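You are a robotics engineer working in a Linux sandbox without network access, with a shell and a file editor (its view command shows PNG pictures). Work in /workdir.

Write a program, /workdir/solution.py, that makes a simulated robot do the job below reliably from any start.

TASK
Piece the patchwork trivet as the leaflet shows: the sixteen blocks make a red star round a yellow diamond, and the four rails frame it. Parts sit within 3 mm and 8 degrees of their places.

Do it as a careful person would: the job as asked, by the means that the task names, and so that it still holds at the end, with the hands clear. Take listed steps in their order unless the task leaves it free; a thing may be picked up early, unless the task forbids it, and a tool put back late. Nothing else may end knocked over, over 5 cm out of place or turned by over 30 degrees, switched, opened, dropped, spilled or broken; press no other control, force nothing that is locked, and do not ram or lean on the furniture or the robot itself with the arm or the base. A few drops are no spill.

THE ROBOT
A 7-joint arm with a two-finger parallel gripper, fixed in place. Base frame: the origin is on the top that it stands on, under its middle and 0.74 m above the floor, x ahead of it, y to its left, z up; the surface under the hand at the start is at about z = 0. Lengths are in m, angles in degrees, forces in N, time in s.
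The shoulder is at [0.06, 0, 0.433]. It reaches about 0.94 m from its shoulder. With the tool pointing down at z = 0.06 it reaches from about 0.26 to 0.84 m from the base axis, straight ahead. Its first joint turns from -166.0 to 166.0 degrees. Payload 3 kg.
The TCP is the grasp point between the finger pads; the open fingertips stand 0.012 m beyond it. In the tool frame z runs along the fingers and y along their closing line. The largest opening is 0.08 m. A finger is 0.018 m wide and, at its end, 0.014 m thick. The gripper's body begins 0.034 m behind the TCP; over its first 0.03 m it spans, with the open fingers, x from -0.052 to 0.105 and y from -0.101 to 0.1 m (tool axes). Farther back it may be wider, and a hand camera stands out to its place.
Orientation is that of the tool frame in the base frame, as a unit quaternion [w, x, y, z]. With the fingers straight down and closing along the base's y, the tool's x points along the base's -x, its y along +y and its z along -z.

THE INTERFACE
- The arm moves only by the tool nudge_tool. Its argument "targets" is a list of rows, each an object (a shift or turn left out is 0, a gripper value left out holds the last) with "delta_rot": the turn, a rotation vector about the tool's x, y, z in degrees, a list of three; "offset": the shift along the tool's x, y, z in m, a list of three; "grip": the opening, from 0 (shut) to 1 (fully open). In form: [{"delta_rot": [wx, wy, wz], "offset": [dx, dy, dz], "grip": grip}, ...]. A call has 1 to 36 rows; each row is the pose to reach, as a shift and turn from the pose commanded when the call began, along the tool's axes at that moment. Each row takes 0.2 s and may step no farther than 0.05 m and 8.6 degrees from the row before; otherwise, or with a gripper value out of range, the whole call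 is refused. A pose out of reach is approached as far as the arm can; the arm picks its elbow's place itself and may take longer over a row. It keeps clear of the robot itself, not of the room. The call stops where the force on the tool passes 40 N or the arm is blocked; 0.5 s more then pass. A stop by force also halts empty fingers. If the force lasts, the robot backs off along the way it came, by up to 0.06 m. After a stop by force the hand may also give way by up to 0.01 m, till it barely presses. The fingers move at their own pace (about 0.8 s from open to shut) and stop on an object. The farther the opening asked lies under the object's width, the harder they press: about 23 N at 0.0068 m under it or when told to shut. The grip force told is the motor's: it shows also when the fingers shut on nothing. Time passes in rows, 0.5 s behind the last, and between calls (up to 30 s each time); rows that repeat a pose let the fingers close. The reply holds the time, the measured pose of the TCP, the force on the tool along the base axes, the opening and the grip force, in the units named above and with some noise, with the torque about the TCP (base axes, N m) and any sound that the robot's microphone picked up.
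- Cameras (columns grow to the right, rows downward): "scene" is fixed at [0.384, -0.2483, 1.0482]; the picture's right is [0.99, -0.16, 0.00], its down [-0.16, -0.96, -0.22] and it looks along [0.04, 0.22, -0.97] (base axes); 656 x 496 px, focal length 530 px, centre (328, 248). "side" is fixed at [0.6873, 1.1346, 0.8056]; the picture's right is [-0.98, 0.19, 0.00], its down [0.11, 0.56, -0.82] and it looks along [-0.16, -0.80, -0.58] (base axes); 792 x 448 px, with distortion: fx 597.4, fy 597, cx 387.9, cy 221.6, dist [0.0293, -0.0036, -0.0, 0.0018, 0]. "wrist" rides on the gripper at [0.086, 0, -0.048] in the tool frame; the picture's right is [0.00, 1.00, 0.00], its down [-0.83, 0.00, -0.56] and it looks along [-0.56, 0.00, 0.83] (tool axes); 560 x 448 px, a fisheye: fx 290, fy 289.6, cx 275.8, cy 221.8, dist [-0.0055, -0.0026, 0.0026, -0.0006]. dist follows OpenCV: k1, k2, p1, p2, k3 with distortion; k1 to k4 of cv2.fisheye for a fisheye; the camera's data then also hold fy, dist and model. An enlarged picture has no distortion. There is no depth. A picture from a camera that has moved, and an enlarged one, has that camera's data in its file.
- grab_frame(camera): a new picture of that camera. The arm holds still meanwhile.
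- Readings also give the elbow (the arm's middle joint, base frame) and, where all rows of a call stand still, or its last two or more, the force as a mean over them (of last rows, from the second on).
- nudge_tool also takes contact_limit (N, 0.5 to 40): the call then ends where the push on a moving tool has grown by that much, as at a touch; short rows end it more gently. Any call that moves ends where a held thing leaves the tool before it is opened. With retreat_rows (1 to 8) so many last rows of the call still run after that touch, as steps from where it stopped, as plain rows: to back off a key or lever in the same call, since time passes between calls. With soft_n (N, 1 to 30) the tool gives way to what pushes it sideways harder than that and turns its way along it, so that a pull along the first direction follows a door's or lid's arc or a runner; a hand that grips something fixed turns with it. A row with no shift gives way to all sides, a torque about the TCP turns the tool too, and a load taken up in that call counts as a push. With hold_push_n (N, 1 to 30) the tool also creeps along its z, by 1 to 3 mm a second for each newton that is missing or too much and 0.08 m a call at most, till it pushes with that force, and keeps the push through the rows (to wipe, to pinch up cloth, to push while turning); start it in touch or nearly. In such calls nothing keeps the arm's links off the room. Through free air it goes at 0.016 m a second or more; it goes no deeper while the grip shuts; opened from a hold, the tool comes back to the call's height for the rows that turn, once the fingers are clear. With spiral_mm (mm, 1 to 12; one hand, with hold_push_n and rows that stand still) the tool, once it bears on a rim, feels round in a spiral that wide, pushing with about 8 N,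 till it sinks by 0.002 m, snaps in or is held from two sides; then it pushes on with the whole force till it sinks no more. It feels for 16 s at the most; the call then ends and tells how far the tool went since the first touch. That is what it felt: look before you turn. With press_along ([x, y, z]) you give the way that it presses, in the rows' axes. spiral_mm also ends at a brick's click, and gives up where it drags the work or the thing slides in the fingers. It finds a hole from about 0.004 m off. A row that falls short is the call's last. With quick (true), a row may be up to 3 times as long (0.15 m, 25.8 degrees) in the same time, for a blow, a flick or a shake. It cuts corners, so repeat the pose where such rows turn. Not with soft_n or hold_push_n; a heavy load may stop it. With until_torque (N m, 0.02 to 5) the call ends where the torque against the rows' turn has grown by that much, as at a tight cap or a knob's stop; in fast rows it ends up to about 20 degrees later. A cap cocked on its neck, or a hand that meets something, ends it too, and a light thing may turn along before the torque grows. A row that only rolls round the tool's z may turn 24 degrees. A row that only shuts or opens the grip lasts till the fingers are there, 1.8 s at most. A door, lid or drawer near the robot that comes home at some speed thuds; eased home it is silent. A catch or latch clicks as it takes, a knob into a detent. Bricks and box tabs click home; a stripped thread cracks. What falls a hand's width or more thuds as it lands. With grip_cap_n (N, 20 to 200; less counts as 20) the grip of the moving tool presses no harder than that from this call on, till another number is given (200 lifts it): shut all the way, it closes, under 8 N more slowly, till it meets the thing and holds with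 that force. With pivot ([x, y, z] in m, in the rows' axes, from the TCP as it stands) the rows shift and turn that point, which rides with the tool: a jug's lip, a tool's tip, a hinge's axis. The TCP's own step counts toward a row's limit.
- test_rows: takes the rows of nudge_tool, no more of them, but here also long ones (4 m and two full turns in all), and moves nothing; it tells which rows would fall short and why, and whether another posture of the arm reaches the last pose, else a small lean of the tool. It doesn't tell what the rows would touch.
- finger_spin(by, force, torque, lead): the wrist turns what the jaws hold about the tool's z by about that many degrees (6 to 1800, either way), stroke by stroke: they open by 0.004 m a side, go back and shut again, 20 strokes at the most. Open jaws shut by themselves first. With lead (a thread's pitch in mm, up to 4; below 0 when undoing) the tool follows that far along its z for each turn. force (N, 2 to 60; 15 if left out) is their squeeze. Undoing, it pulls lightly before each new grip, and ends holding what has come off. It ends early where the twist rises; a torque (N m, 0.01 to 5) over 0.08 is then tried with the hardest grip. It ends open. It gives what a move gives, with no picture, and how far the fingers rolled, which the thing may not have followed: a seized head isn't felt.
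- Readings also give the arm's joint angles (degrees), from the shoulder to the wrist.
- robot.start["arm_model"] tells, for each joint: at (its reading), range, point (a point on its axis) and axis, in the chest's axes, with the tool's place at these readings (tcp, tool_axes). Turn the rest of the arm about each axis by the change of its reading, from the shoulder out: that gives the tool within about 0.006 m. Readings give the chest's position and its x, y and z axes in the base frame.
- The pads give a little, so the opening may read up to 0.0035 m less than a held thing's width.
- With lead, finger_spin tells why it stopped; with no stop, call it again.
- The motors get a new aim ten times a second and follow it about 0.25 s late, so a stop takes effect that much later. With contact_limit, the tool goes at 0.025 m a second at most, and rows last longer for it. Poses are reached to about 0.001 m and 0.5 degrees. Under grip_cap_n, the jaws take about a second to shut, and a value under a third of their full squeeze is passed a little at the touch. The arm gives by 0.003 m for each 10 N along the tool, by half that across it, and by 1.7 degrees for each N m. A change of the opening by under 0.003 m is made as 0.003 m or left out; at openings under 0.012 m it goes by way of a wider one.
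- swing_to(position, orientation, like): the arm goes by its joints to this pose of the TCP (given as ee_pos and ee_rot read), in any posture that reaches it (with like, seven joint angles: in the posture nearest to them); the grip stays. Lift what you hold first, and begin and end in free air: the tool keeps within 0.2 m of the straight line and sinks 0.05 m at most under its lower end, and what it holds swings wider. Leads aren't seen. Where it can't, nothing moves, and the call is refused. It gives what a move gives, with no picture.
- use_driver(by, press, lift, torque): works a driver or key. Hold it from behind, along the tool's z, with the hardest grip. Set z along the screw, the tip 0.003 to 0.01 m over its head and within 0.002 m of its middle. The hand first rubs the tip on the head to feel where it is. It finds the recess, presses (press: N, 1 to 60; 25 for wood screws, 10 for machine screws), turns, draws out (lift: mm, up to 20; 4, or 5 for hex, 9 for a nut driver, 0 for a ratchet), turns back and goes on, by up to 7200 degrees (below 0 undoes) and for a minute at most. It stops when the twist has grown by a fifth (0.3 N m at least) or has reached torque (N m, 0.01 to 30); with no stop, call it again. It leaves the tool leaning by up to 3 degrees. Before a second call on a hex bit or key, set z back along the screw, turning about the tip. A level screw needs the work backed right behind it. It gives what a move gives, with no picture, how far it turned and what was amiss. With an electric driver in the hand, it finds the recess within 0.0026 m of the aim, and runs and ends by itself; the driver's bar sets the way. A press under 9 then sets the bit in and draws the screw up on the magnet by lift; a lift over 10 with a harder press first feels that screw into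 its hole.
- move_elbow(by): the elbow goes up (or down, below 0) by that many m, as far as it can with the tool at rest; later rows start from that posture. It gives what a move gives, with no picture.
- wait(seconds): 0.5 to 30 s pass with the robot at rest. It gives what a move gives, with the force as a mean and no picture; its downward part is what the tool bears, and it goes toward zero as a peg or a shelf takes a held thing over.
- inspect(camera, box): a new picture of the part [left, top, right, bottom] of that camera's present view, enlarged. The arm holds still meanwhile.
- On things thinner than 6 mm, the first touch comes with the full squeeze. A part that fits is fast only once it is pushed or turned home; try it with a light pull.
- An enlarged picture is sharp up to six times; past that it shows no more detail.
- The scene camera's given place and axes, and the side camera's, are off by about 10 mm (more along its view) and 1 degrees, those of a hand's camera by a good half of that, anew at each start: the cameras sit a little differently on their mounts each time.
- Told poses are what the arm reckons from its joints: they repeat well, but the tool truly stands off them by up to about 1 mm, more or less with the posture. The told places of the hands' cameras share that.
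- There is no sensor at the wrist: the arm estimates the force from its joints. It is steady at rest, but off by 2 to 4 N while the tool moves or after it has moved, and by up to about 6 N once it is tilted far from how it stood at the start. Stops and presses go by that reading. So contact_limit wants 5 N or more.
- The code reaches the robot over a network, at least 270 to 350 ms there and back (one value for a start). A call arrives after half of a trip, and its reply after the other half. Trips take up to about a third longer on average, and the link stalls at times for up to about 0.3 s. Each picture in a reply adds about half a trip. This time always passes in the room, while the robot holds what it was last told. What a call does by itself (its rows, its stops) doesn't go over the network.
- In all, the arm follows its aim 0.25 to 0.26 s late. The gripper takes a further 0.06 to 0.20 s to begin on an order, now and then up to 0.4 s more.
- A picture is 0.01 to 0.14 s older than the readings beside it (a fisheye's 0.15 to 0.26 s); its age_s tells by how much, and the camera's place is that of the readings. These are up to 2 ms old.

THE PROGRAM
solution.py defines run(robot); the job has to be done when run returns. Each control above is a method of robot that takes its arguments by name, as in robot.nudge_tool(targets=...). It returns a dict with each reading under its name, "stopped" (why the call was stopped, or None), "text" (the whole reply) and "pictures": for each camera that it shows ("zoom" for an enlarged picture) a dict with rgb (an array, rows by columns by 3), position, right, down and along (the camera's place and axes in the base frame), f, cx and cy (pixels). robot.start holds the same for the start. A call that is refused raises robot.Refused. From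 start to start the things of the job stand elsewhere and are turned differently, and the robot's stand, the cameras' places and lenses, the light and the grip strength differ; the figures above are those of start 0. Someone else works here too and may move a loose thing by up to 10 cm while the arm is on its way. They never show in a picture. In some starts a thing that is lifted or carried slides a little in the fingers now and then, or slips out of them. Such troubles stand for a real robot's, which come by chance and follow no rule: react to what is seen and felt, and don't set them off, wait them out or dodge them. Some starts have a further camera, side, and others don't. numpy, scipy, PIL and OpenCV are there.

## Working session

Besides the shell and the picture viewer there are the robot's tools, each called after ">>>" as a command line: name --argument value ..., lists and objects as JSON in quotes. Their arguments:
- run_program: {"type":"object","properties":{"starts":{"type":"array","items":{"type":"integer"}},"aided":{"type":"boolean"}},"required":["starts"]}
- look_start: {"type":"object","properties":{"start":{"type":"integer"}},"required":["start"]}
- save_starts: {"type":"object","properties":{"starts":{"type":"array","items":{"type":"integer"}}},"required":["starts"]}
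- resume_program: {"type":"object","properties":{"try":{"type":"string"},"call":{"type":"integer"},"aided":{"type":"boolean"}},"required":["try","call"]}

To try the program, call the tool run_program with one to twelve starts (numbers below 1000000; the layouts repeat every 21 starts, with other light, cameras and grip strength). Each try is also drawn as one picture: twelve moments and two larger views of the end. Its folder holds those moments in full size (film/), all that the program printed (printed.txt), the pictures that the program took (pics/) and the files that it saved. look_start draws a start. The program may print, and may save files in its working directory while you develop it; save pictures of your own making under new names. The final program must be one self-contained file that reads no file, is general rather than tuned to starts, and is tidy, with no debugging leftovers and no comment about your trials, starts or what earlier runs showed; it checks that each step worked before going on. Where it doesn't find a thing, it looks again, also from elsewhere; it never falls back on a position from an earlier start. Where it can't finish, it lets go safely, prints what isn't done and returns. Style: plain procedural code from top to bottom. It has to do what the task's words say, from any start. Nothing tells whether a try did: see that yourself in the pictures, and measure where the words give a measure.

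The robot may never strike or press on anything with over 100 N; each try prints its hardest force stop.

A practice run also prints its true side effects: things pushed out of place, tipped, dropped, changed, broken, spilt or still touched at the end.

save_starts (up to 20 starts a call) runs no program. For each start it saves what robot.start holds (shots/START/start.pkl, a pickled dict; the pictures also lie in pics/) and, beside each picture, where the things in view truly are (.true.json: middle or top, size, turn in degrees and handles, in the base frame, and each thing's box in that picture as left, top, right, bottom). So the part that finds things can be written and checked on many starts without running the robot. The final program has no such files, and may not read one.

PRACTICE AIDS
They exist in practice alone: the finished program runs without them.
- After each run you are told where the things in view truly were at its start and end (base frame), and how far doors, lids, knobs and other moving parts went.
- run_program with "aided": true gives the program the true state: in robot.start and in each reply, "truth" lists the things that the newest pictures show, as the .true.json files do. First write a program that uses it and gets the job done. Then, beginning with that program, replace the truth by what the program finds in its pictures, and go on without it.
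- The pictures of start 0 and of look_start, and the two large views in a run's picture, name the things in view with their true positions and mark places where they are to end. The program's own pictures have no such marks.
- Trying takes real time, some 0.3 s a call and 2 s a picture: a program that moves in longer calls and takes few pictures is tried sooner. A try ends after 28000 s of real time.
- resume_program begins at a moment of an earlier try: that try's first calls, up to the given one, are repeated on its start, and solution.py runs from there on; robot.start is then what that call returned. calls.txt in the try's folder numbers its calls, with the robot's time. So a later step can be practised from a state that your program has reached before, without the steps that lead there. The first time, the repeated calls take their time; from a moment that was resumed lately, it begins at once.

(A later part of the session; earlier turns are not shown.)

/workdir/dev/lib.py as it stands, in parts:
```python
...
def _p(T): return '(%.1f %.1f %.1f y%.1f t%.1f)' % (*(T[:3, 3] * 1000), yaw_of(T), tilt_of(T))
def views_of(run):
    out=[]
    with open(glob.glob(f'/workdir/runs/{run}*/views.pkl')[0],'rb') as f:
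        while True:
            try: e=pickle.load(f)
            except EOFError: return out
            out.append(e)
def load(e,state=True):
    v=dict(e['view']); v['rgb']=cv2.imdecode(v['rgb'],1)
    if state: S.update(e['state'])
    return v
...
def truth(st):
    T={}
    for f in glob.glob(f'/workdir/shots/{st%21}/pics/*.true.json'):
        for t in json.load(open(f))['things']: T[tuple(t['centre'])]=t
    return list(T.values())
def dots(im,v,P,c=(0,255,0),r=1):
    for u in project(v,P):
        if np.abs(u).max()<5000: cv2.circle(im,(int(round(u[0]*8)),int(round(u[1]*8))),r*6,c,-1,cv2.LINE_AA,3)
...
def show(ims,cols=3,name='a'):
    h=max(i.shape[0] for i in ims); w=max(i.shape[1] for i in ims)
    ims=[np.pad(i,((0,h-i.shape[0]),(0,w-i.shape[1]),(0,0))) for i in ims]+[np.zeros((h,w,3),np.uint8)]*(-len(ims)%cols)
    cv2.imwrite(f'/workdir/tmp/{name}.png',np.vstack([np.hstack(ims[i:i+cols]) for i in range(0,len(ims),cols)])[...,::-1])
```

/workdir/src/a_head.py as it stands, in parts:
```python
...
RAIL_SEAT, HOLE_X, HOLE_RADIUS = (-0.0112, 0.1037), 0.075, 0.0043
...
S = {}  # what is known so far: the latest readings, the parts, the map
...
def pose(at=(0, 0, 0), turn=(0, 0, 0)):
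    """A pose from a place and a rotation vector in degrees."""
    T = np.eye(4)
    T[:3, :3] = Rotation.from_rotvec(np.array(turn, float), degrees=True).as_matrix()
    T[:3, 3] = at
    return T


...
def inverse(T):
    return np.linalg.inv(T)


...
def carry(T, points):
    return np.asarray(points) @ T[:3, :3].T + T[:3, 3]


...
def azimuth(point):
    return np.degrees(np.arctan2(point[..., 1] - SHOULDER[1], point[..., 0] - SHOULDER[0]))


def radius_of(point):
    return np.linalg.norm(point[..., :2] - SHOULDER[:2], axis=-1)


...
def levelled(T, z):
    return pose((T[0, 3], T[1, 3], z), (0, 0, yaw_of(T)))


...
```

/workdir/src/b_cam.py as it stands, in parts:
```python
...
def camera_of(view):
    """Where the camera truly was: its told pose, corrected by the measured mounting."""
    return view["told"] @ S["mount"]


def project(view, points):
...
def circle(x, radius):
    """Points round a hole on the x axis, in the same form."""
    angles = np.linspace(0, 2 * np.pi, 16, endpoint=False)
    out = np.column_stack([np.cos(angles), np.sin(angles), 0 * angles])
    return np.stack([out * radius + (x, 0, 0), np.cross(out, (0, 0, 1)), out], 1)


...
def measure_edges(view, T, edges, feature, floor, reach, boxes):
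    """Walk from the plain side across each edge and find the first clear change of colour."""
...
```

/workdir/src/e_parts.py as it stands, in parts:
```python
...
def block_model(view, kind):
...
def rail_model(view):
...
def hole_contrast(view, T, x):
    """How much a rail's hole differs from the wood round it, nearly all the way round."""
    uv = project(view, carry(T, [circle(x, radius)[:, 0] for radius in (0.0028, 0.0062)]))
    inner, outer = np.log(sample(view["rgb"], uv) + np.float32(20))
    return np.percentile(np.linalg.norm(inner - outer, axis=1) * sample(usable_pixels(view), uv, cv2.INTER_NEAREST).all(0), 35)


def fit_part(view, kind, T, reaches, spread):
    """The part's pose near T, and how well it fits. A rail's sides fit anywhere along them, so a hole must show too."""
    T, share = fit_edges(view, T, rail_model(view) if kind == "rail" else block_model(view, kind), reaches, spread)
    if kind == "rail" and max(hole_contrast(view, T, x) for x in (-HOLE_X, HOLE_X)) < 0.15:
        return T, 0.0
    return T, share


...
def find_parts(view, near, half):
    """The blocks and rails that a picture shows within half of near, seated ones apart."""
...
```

View /workdir/tmp/a.png

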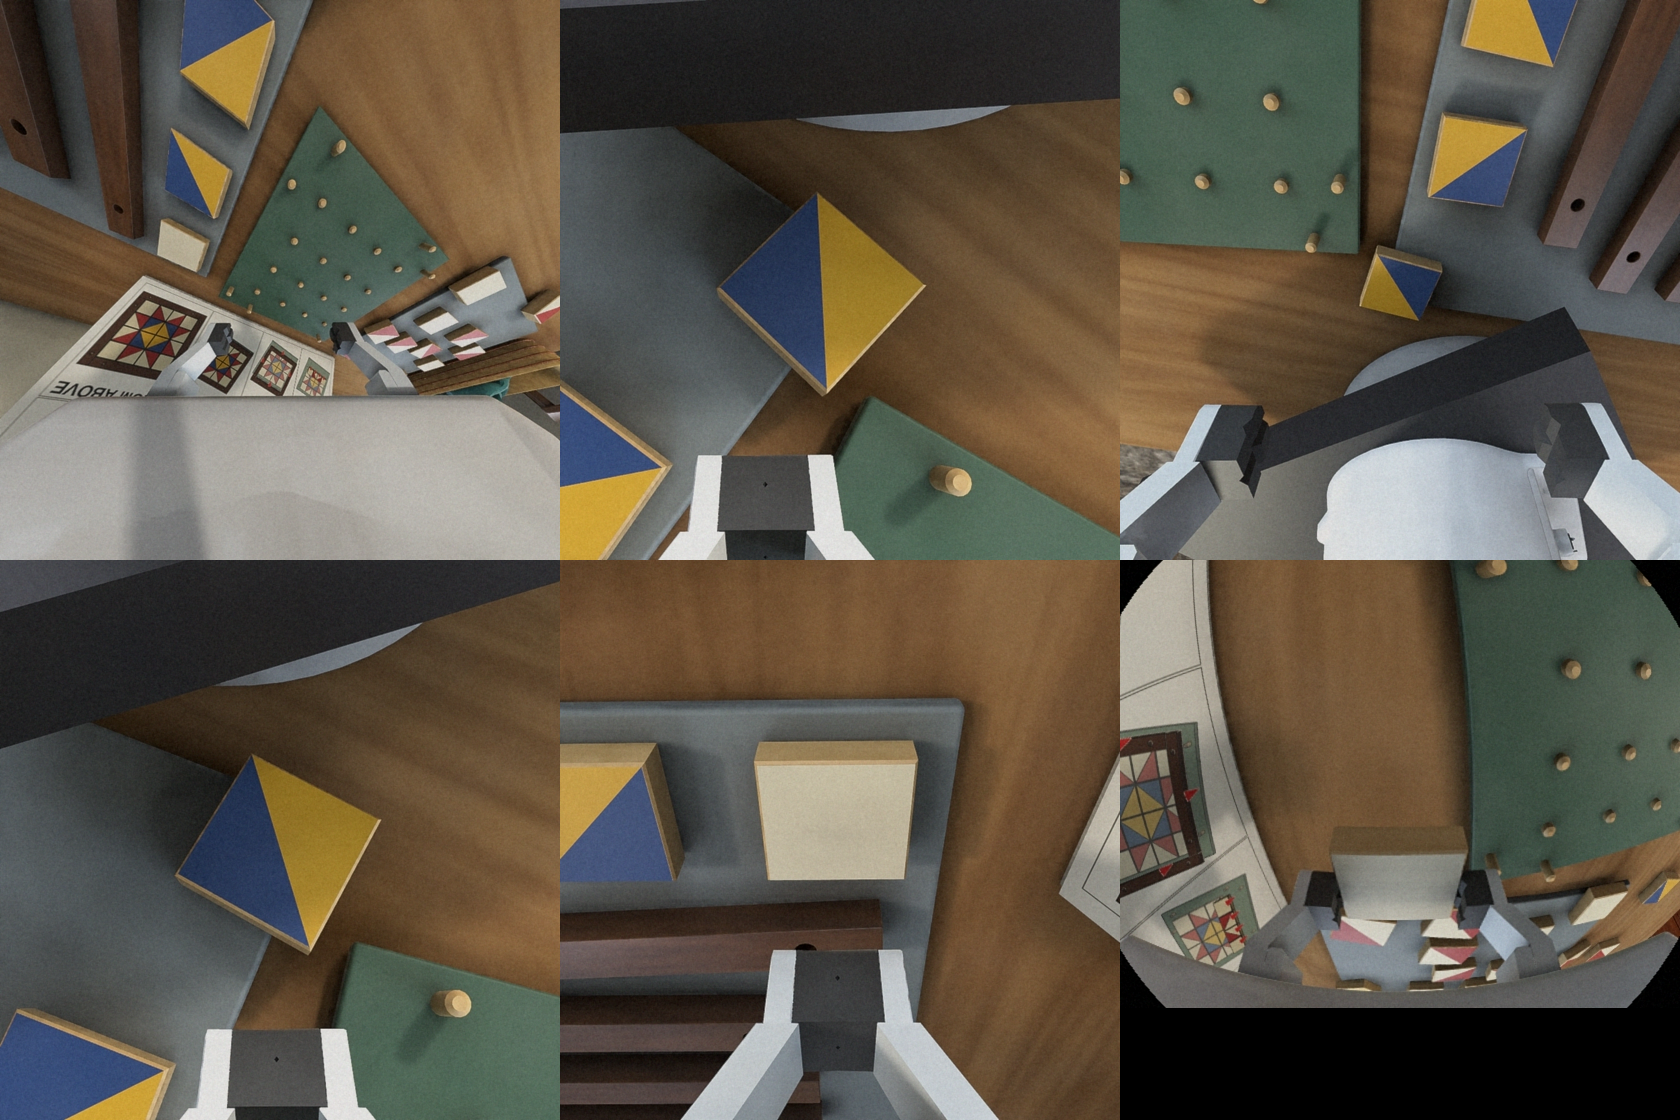

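View /workdir/runs/020_start41/film.png

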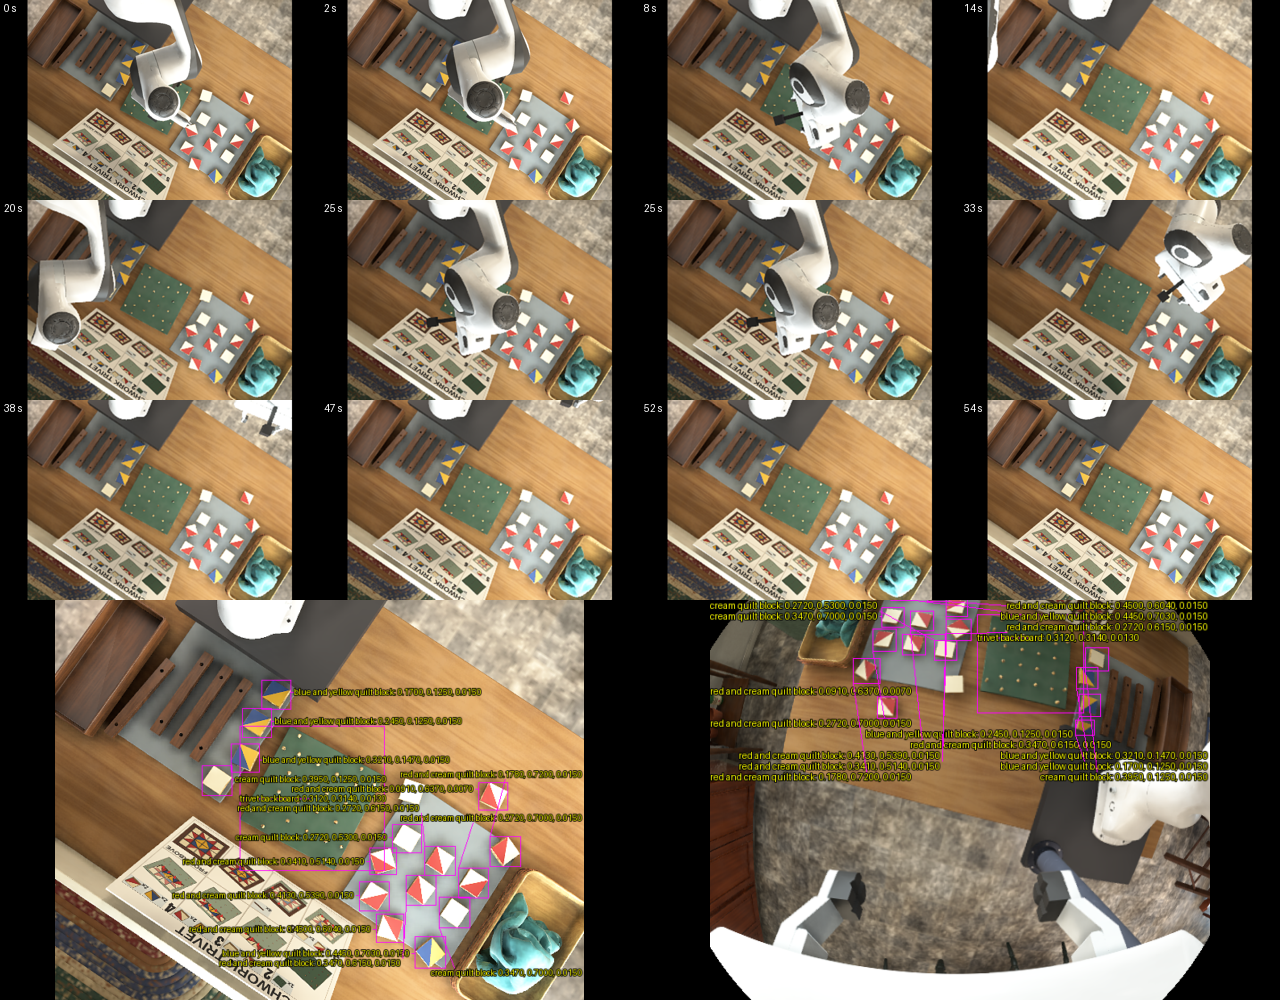

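```bash
cd /workdir && python - <<'E'
exec(open('dev/lib.py').read())
V=views_of('020_start41')
for e in V: print(e['by'],_p(e['state']['hand']),e['state']['joints'].round())
for st in range(21):
    T=[t for t in truth(st) if 'backboard' in t['name']]
    c=np.array(T[0]['centre']); az=[azimuth(np.array(t['centre'])) for t in truth(st) if 'quilt' in t['name']]
    print(st,round(azimuth(c)),round(radius_of(c),2),round(min(az)),round(max(az)),end=' | ')
E
sed -n '/fill (.=========., 15/,$p' runs/020_start49/out.txt | cut -c1-170 | grep -v "measure_grip (" | head -90
```

```text
find_board_roughly (523.0 81.6 359.3 y-80.2 t24.9) [ 20.  -5.  -2. 137. -30.  56. -64.]
find_board_roughly (362.0 360.1 359.7 y-40.2 t25.1) [ 53.  -6.   4. 137. -30.  56. -64.]
sweep (505.7 -149.0 359.8 y-108.7 t25.0) [ -6.  -6.  -6. 137. -31.  56. -63.]
sweep (525.2 -69.1 359.9 y-98.8 t25.1) [ -0.  -5.  -1. 137. -31.  56. -64.]
sweep (529.6 12.7 359.8 y-88.9 t25.0) [  5.  -6.   4. 137. -30.  56. -64.]
sweep (520.7 93.1 359.5 y-78.7 t25.2) [ 18.  -5.   1. 137. -30.  56. -64.]
sweep (496.8 172.6 360.2 y-68.6 t25.0) [ 22.  -6.   6. 137. -30.  56. -64.]
sweep (460.3 245.2 360.3 y-58.7 t25.0) [ 39.  -6.   0. 137. -30.  56. -64.]
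sweep (411.6 311.1 359.9 y-48.7 t25.0) [ 43.  -6.   6. 137. -30.  56. -64.]
sweep (352.0 368.1 360.1 y-38.6 t25.2) [ 56.  -6.   4. 137. -30.  56. -64.]
sweep (283.2 413.3 360.1 y-28.7 t25.1) [ 67.  -6.   2. 137. -30.  56. -64.]
sweep (208.2 445.8 360.1 y-18.6 t25.0) [ 71.  -6.   8. 137. -30.  56. -64.]
sweep (129.4 464.4 360.3 y-8.8 t25.0) [ 87.  -6.   2. 137. -30.  56. -64.]
sweep (47.6 469.7 360.2 y1.5 t24.9) [ 91.  -6.   8. 137. -30.  56. -64.]
sweep (-33.9 460.3 360.0 y11.3 t24.9) [107.  -6.   2. 137. -30.  56. -64.]
0 7 0.36 -29 42 | 1 -3 0.37 -33 46 | 2 -4 0.34 -38 42 | 3 -4 0.37 -38 48 | 4 6 0.48 -19 34 | 5 47 0.3 2 94 | 6 -2 0.38 -34 48 | 7 -9 0.36 -38 43 | 8 2 0.44 -27 48 | 9 -3 0.4 -32 30 | 10 -1 0.38 -33 47 | 11 8 0.43 -26 49 | 12 1 0.4 -30 46 | 13 2 0.44 -26 46 | 14 -4 0.34 -39 53 | 15 2 0.38 -31 40 | 16 5 0.4 -28 50 | 17 4 0.42 -24 46 | 18 2 0.38 -33 38 | 19 -10 0.34 -50 45 | 20 51 0.4 20 87 |  666|  692 fill ('=========', 15, 'cream')
 667|  692 pick ('cream', '(709.3 211.2 20.2 y42.8 t0.0)')
 673|  698 look_at_part -> (True, 'v74', '(711.0 209.8 20.3 y42.8 t0.0)', '0.16')
 681|  709 close_on -> (True, '(709.9 208.9 22.1 y42.8 t0.0)')
 683|  710 pick -> (True, 0.0438, '(710.5 210.3 81.2 y-137.0 t0.4)', '(0.2 0.0 6.2 r[  -0.   -0. -180.])')
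 691|  718 measure_grip -> (True, 'v75', '(0.4 -0.0 6.7 r[   0.9    0.2 -179.9])')
 693|  718 board_is_there -> (True, 'v76', '(367.6 1.9 11.0 y-124.5 t0.0)')
 699|  724 measure_grip -> (True, 'v77', '(-4.1 -0.0 9.8 r[  -1.8    0.2 -179.9])')
 701|  724 board_is_there -> (True, 'v78', '(367.3 2.1 11.0 y-124.2 t0.0)')
 709|  729 measure_grip -> (True, 'v79', '(-4.6 -0.0 10.0 r[  0.3  -0.1 179.9])')
 710|  729 board_is_there -> (True, 'v80', '(367.2 2.3 11.0 y-124.2 t0.0)')
 727|  741 lower_onto_seat -> (False, '(274.0 -11.6 71.1 y55.5 t0.3)', '(-0.3 0.5 36.1 y-90.3 t0.1)')
 727|  741 set_aside (274.0 -11.6 71.1 y55.5 t0.3)
 744|  756 set_aside -> ('(365.2 223.3 76.2 y-120.0 t0.2)', 'cream', '(367.3 227.7 10.8 y59.9 t0.0)')
 744|  756 pick ('cream', '(367.3 227.7 10.8 y59.9 t0.0)')
 746|  758 look_at_part -> (True, 'v81', '(364.2 222.6 14.9 y59.8 t1.7)', '0.15')
 754|  769 close_on -> (True, '(364.5 223.1 14.1 y59.8 t0.0)')
 756|  771 pick -> (True, 0.0438, '(364.0 223.0 76.1 y-120.1 t0.5)', '(-0.0 0.0 6.6 r[   0.    0. -180.])')
 763|  777 measure_grip -> (True, 'v82', '(-0.4 -0.0 6.8 r[ -1.2   0.2 179.8])')
 765|  777 board_is_there -> (True, 'v83', '(367.2 2.1 11.0 y-124.2 t0.0)')
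 771|  784 lower_onto_seat -> (True, '(271.1 -15.3 37.7 y56.2 t0.7)', '(-0.7 0.2 5.8 y-89.8 t0.1)')
 781|  792 touch_down -> 25.5
 783|  793 let_go -> True
 783|  793 fill ('=========', 16, 'rail')
 784|  793 pick ('rail', '(233.5 -209.6 22.8 y-38.6 t0.0)')
 789|  800 posture differs [ -50.   30.   -1.  160.   -2.  -10. -191.] [ -48.   31.  -10.  158.  -31.  -10. -167.]
 790|  800 look_at_part -> (True, 'v84', '(233.7 -209.3 21.9 y-38.5 t0.0)', '0.19')
 797|  810 close_on -> (True, '(234.3 -209.9 22.4 y-38.5 t0.0)')
 800|  812 pick -> (True, 0.0212, '(271.8 -255.7 64.9 y-38.4 t0.1)', '(-0.1 0.0 5.4 r[ 0. -0.  0.])')
 807|  818 measure_grip -> (True, 'v85', '(-1.2 0.0 5.6 r[-0.   0.2 -0.2])')
 809|  818 board_is_there -> (True, 'v86', '(367.1 2.6 11.0 y-124.2 t0.0)')
 828|  831 lower_onto_seat -> (True, '(457.4 -47.8 38.4 y-124.3 t0.1)', '(1.0 -0.7 7.8 y-0.3 t0.3)')
 839|  838 touch_down -> 25.3
 842|  839 let_go -> (np.True_, 'v86')
 842|  839 fill ('=========', 17, 'rail')
 843|  839 pick ('rail', '(144.3 -271.6 22.9 y-41.7 t0.0)')
 847|  844 look_at_part -> (False, 'v87', '(144.3 -271.6 22.9 y-41.7 t0.0)', '0.22')
 847|  844 search_near (('rail',), array([ 144.3, -271.6,   22.9]))
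 850|  847 search_near -> ('v88', ['rail(144.0 -270.7 22.0 y-41.9 t0.0)', 'rail(179.0 -230.8 19.5 y-41.6 t0.0)'])
 850|  847 pick -> (False, 0.0, '(145.2 -271.7 188.7 y119.9 t19.9)', None)
 851|  847 pick ('rail', '(110.0 -309.6 22.9 y-42.2 t0.0)')
 854|  851 look_at_part -> (True, 'v89', '(109.9 -309.4 22.8 y-42.1 t0.0)', '0.19')
 861|  861 close_on -> (True, '(110.3 -309.8 22.1 y-42.1 t0.0)')
 863|  862 pick -> (True, 0.0212, '(109.9 -309.4 82.6 y138.1 t0.2)', '(-0.0 -0.0 5.2 r[  -0.    0. -180.])')
 869|  867 measure_grip -> (True, 'v90', '(0.9 -0.0 5.4 r[  -0.4   -0.  -179.9])')
 871|  867 board_is_there -> (True, 'v91', '(366.7 2.7 11.0 y-124.2 t0.0)')
 891|  880 lower_onto_seat -> (True, '(415.9 94.1 38.0 y145.7 t0.5)', '(-0.4 -0.4 7.6 y0.0 t0.2)')
 900|  887 touch_down -> 25.2
 902|  888 let_go -> (np.True_, 'v91')
 902|  888 fill ('=========', 18, 'rail')
 903|  888 pick ('rail', '(144.3 -270.7 21.5 y-41.8 t0.0)')
 907|  894 posture differs [-73.  30.   0. 158.   0.  -9. -31.] [-73.  31.  -5. 157. -20.  -8. -15.]
 908|  894 look_at_part -> (True, 'v92', '(143.4 -270.0 20.3 y-42.2 t9.6)', '0.13')
 908|  894 pick -> (False, 0.0, '(161.6 -328.4 64.6 y138.1 t0.3)', None)
 908|  894 pick ('rail', '(179.2 -230.9 19.7 y-41.6 t0.0)')
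 913|  900 look_at_part -> (True, 'v93', '(176.8 -232.6 21.2 y-41.7 t0.0)', '0.21')
 920|  910 close_on -> (True, '(177.8 -233.4 22.3 y-41.7 t0.0)')
 922|  912 pick -> (True, 0.0212, '(206.3 -259.4 80.9 y-41.6 t0.1)', '(-39.9 -0.0 4.6 r[ 0.  0. -0.])')
 929|  918 measure_grip -> (True, 'v94', '(-40.4 -0.2 5.0 r[ 0.  -0.3 -0.3])')
 931|  918 board_is_there -> (True, 'v95', '(366.9 2.5 11.0 y-124.2 t0.0)')
 945|  928 lower_onto_seat -> (True, '(297.3 85.3 38.0 y56.3 t0.1)', '(0.2 0.2 8.0 y0.2 t0.2)')
 953|  935 touch_down -> 25.4
 956|  936 let_go -> (np.True_, 'v95')
 956|  936 fill ('=========', 19, 'rail')
 956|  936 move_out ('rail', '(143.4 -270.0 20.3 y-42.2 t9.6)')
 956|  936 fetch raised RuntimeError('no such part can be reached')
 956|  936 recover (297.9 85.7 88.1 y56.2 t0.1)
 957|  938 search_everywhere rail
 957|  938 find_board_again 
 965|  947 board_is_there -> (True, 'v97', '(366.8 2.3 11.0 y-124.3 t0.0)')
 965|  947 find_board_again -> (366.8 2.3 11.0 y-124.3 t0.0)
1003|  977 search_everywhere -> ra(144 -271 23)
1003|  977 pick ('rail', '(144.0 -271.2 22.6 y-41.6 t0.0)')
1013|  991 look_at_part -> (True, 'v112', '(144.0 -271.3 22.7 y-41.9 t0.0)', '0.19')
1020| 1001 close_on -> (True, '(143.6 -271.0 22.2 y-41.9 t0.0)')
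1021| 1003 pick -> (True, 0.0209, '(158.1 -284.4 82.4 y-41.7 t0.2)', '(-20.1 -0.0 5.8 r[0. 0. 0.])')
1025| 1005 measure_grip -> (True, 'v113', '(-19.5 -0.2 5.6 r[ 0.   0.5 -0.1])')
1027| 1005 board_is_there -> (True, 'v114', '(367.1 2.5 11.0 y-124.1 t0.0)')
1048| 1016 lower_onto_seat -> (True, '(333.7 -100.7 38.8 y-33.7 t0.5)', '(0.5 0.5 8.0 y-179.8 t0.2)')
1060| 1023 touch_down -> 25.4
1063| 1025 let_go -> (np.True_, 'v114')
1065| 1026 board_is_there -> (True, 'v115', '(366.6 2.5 11.0 y-124.1 t0.0)')
1069| 1032 board_is_there -> (True, 'v116', '(366.7 2.5 11.0 y-124.1 t0.0)')
1069| 1032 check_trivet -> ('v116', [1, 1, 1, 1, 1, 1, 1, 1, 1, 1, 1, 1, 1, 1, 1, 1, 1, 1, 1, 1])
1070| 1033 END
```

```bash
cd /workdir && cat > dev/t46.py <<'E'
exec(open('/workdir/dev/lib.py').read())
# part views: draw the edges found for the nearest part
V=views_of(sys.argv[1]); S.update(pickle.load(open(glob.glob(f'/workdir/runs/{sys.argv[1]}*/S.pkl')[0],'rb')))
ims=[]
for n in map(int,sys.argv[2:]):
    v=load(V[n]); pt=V[n]['args'][0]
    part=min(S['parts'],key=lambda p:np.linalg.norm(p['at'][:3,3]-pt)); kind=part['kind']
    im=v['rgb'].copy(); T=levelled(part['at'],part['at'][2,3])
    eye = camera_of(v)[:3, 3]
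    F,fs=fit_part(v,kind,T,(0.005,0.003,0.0015),(0.01,0.01,0.01,0.01,0.01,10)); G,gs=fit_part(v,kind,part['at'],(0.005,0.003,0.0015),(0.01,0.01,0.01,10,10,10))
    print(n,kind,_p(part['at']),'flat',_p(F),round(fs,2),'free',_p(G),round(gs,2), kind=='rail' and [round(float(hole_contrast(v,F,x)),2) for x in (-HOLE_X,HOLE_X)],[(p['kind'],_p(p['at'])) for p in find_parts(v,pt,0.09)])
    im=cv2.convertScaleAbs(im,alpha=1.5)
    for e,f,fl in (rail_model(v) if kind=='rail' else block_model(v,kind))(F):
        seen,found,goal,normal=measure_edges(v,F,e,f,fl,0.0015,())
        dots(im,v,carry(F,e[seen,0]),(0,255,0))
        for g in goal[seen&found]: cv2.circle(im,(int(g[0]*8),int(g[1]*8)),6,(255,0,255),-1,cv2.LINE_AA,3)
    ims.append(im)
show(ims)
E
python dev/t46.py 020_start49 87 92 93
```

```text
87 rail (144.3 -271.6 22.9 y-41.7 t0.0) flat (144.3 -270.7 21.3 y-41.7 t0.0) 0.55 free (144.1 -270.7 21.3 y-41.7 t1.8) 0.55 [1.57, 1.34] [('rail', '(179.0 -230.8 19.5 y-41.6 t0.0)')]
92 rail (144.3 -270.7 21.5 y-41.8 t0.0) flat (144.3 -270.5 21.3 y-41.7 t0.0) 0.55 free (143.1 -269.4 19.8 y-42.4 t9.4) 0.85 [1.58, 1.09] [('rail', '(143.4 -270.0 20.3 y-42.2 t9.6)'), ('rail', '(179.2 -230.9 19.7 y-41.6 t0.0)')]
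93 rail (179.2 -230.9 19.7 y-41.6 t0.0) flat (176.8 -232.6 21.2 y-41.7 t0.0) 0.83 free (177.0 -232.5 23.7 y-41.9 t3.8) 0.83 [0.0, 1.4] []
```

View /workdir/tmp/a.png

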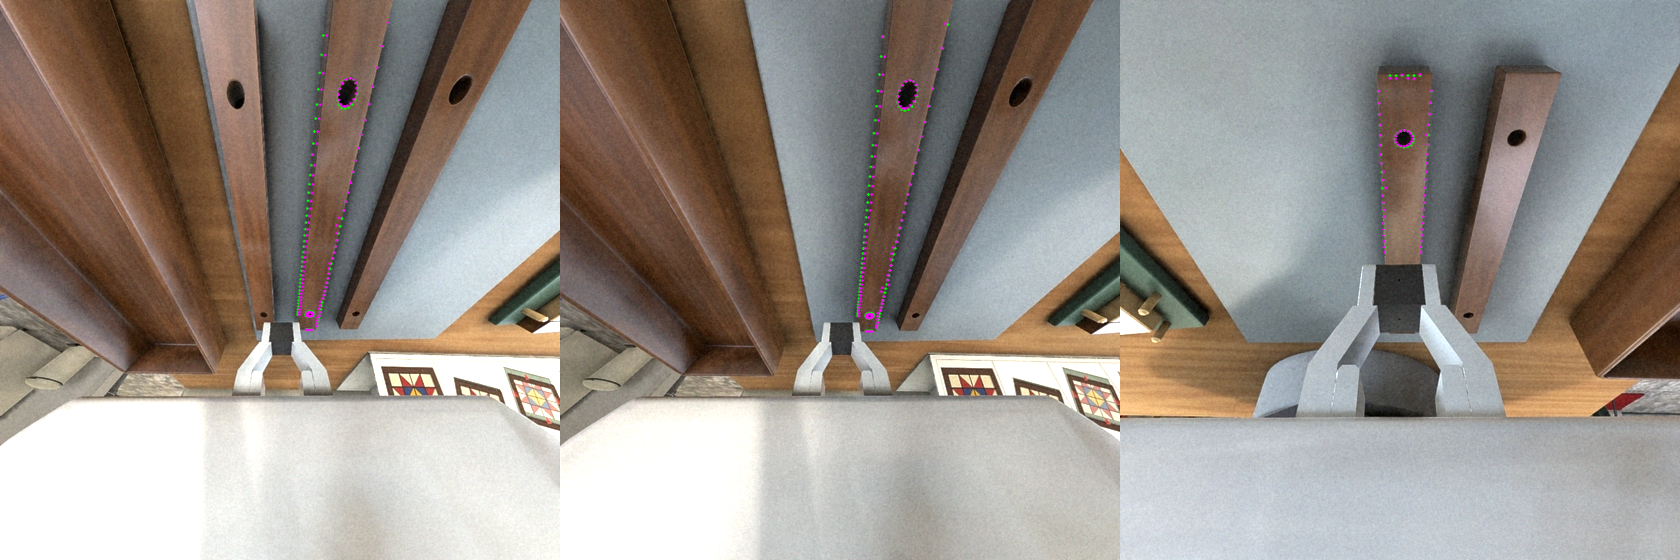

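```bash
cd /workdir && cat > dev/t47.py <<'E'
exec(open('/workdir/dev/lib.py').read())
V=views_of('020_start49'); S.update(pickle.load(open('/workdir/runs/020_start49/S.pkl','rb')))
v=load(V[92]); T=pose((.1443,-.2705,.0213),(0,0,-41.7))
print(carry(inverse(T),camera_of(v)[:3,3])*1000)
im=cv2.convertScaleAbs(v['rgb'],alpha=1.8)[0:340,280:420]
im=cv2.resize(im,None,fx=3,fy=3,interpolation=cv2.INTER_CUBIC)
for y,z,c in ((.011,0,(0,255,0)),(-.011,0,(0,255,0)),(.011,-.014,(255,255,0)),(-.011,-.014,(255,255,0))):
    for u in project(v,carry(T,[(x,y,z) for x in np.linspace(-.1,.1,21)])):
        cv2.circle(im,(int((u[0]-280+.5)*3),int((u[1]+.5)*3)),1,c,-1)
show([im],1)
E
python dev/t47.py
```

```text
[-39.9 -31.9  96.6]
```

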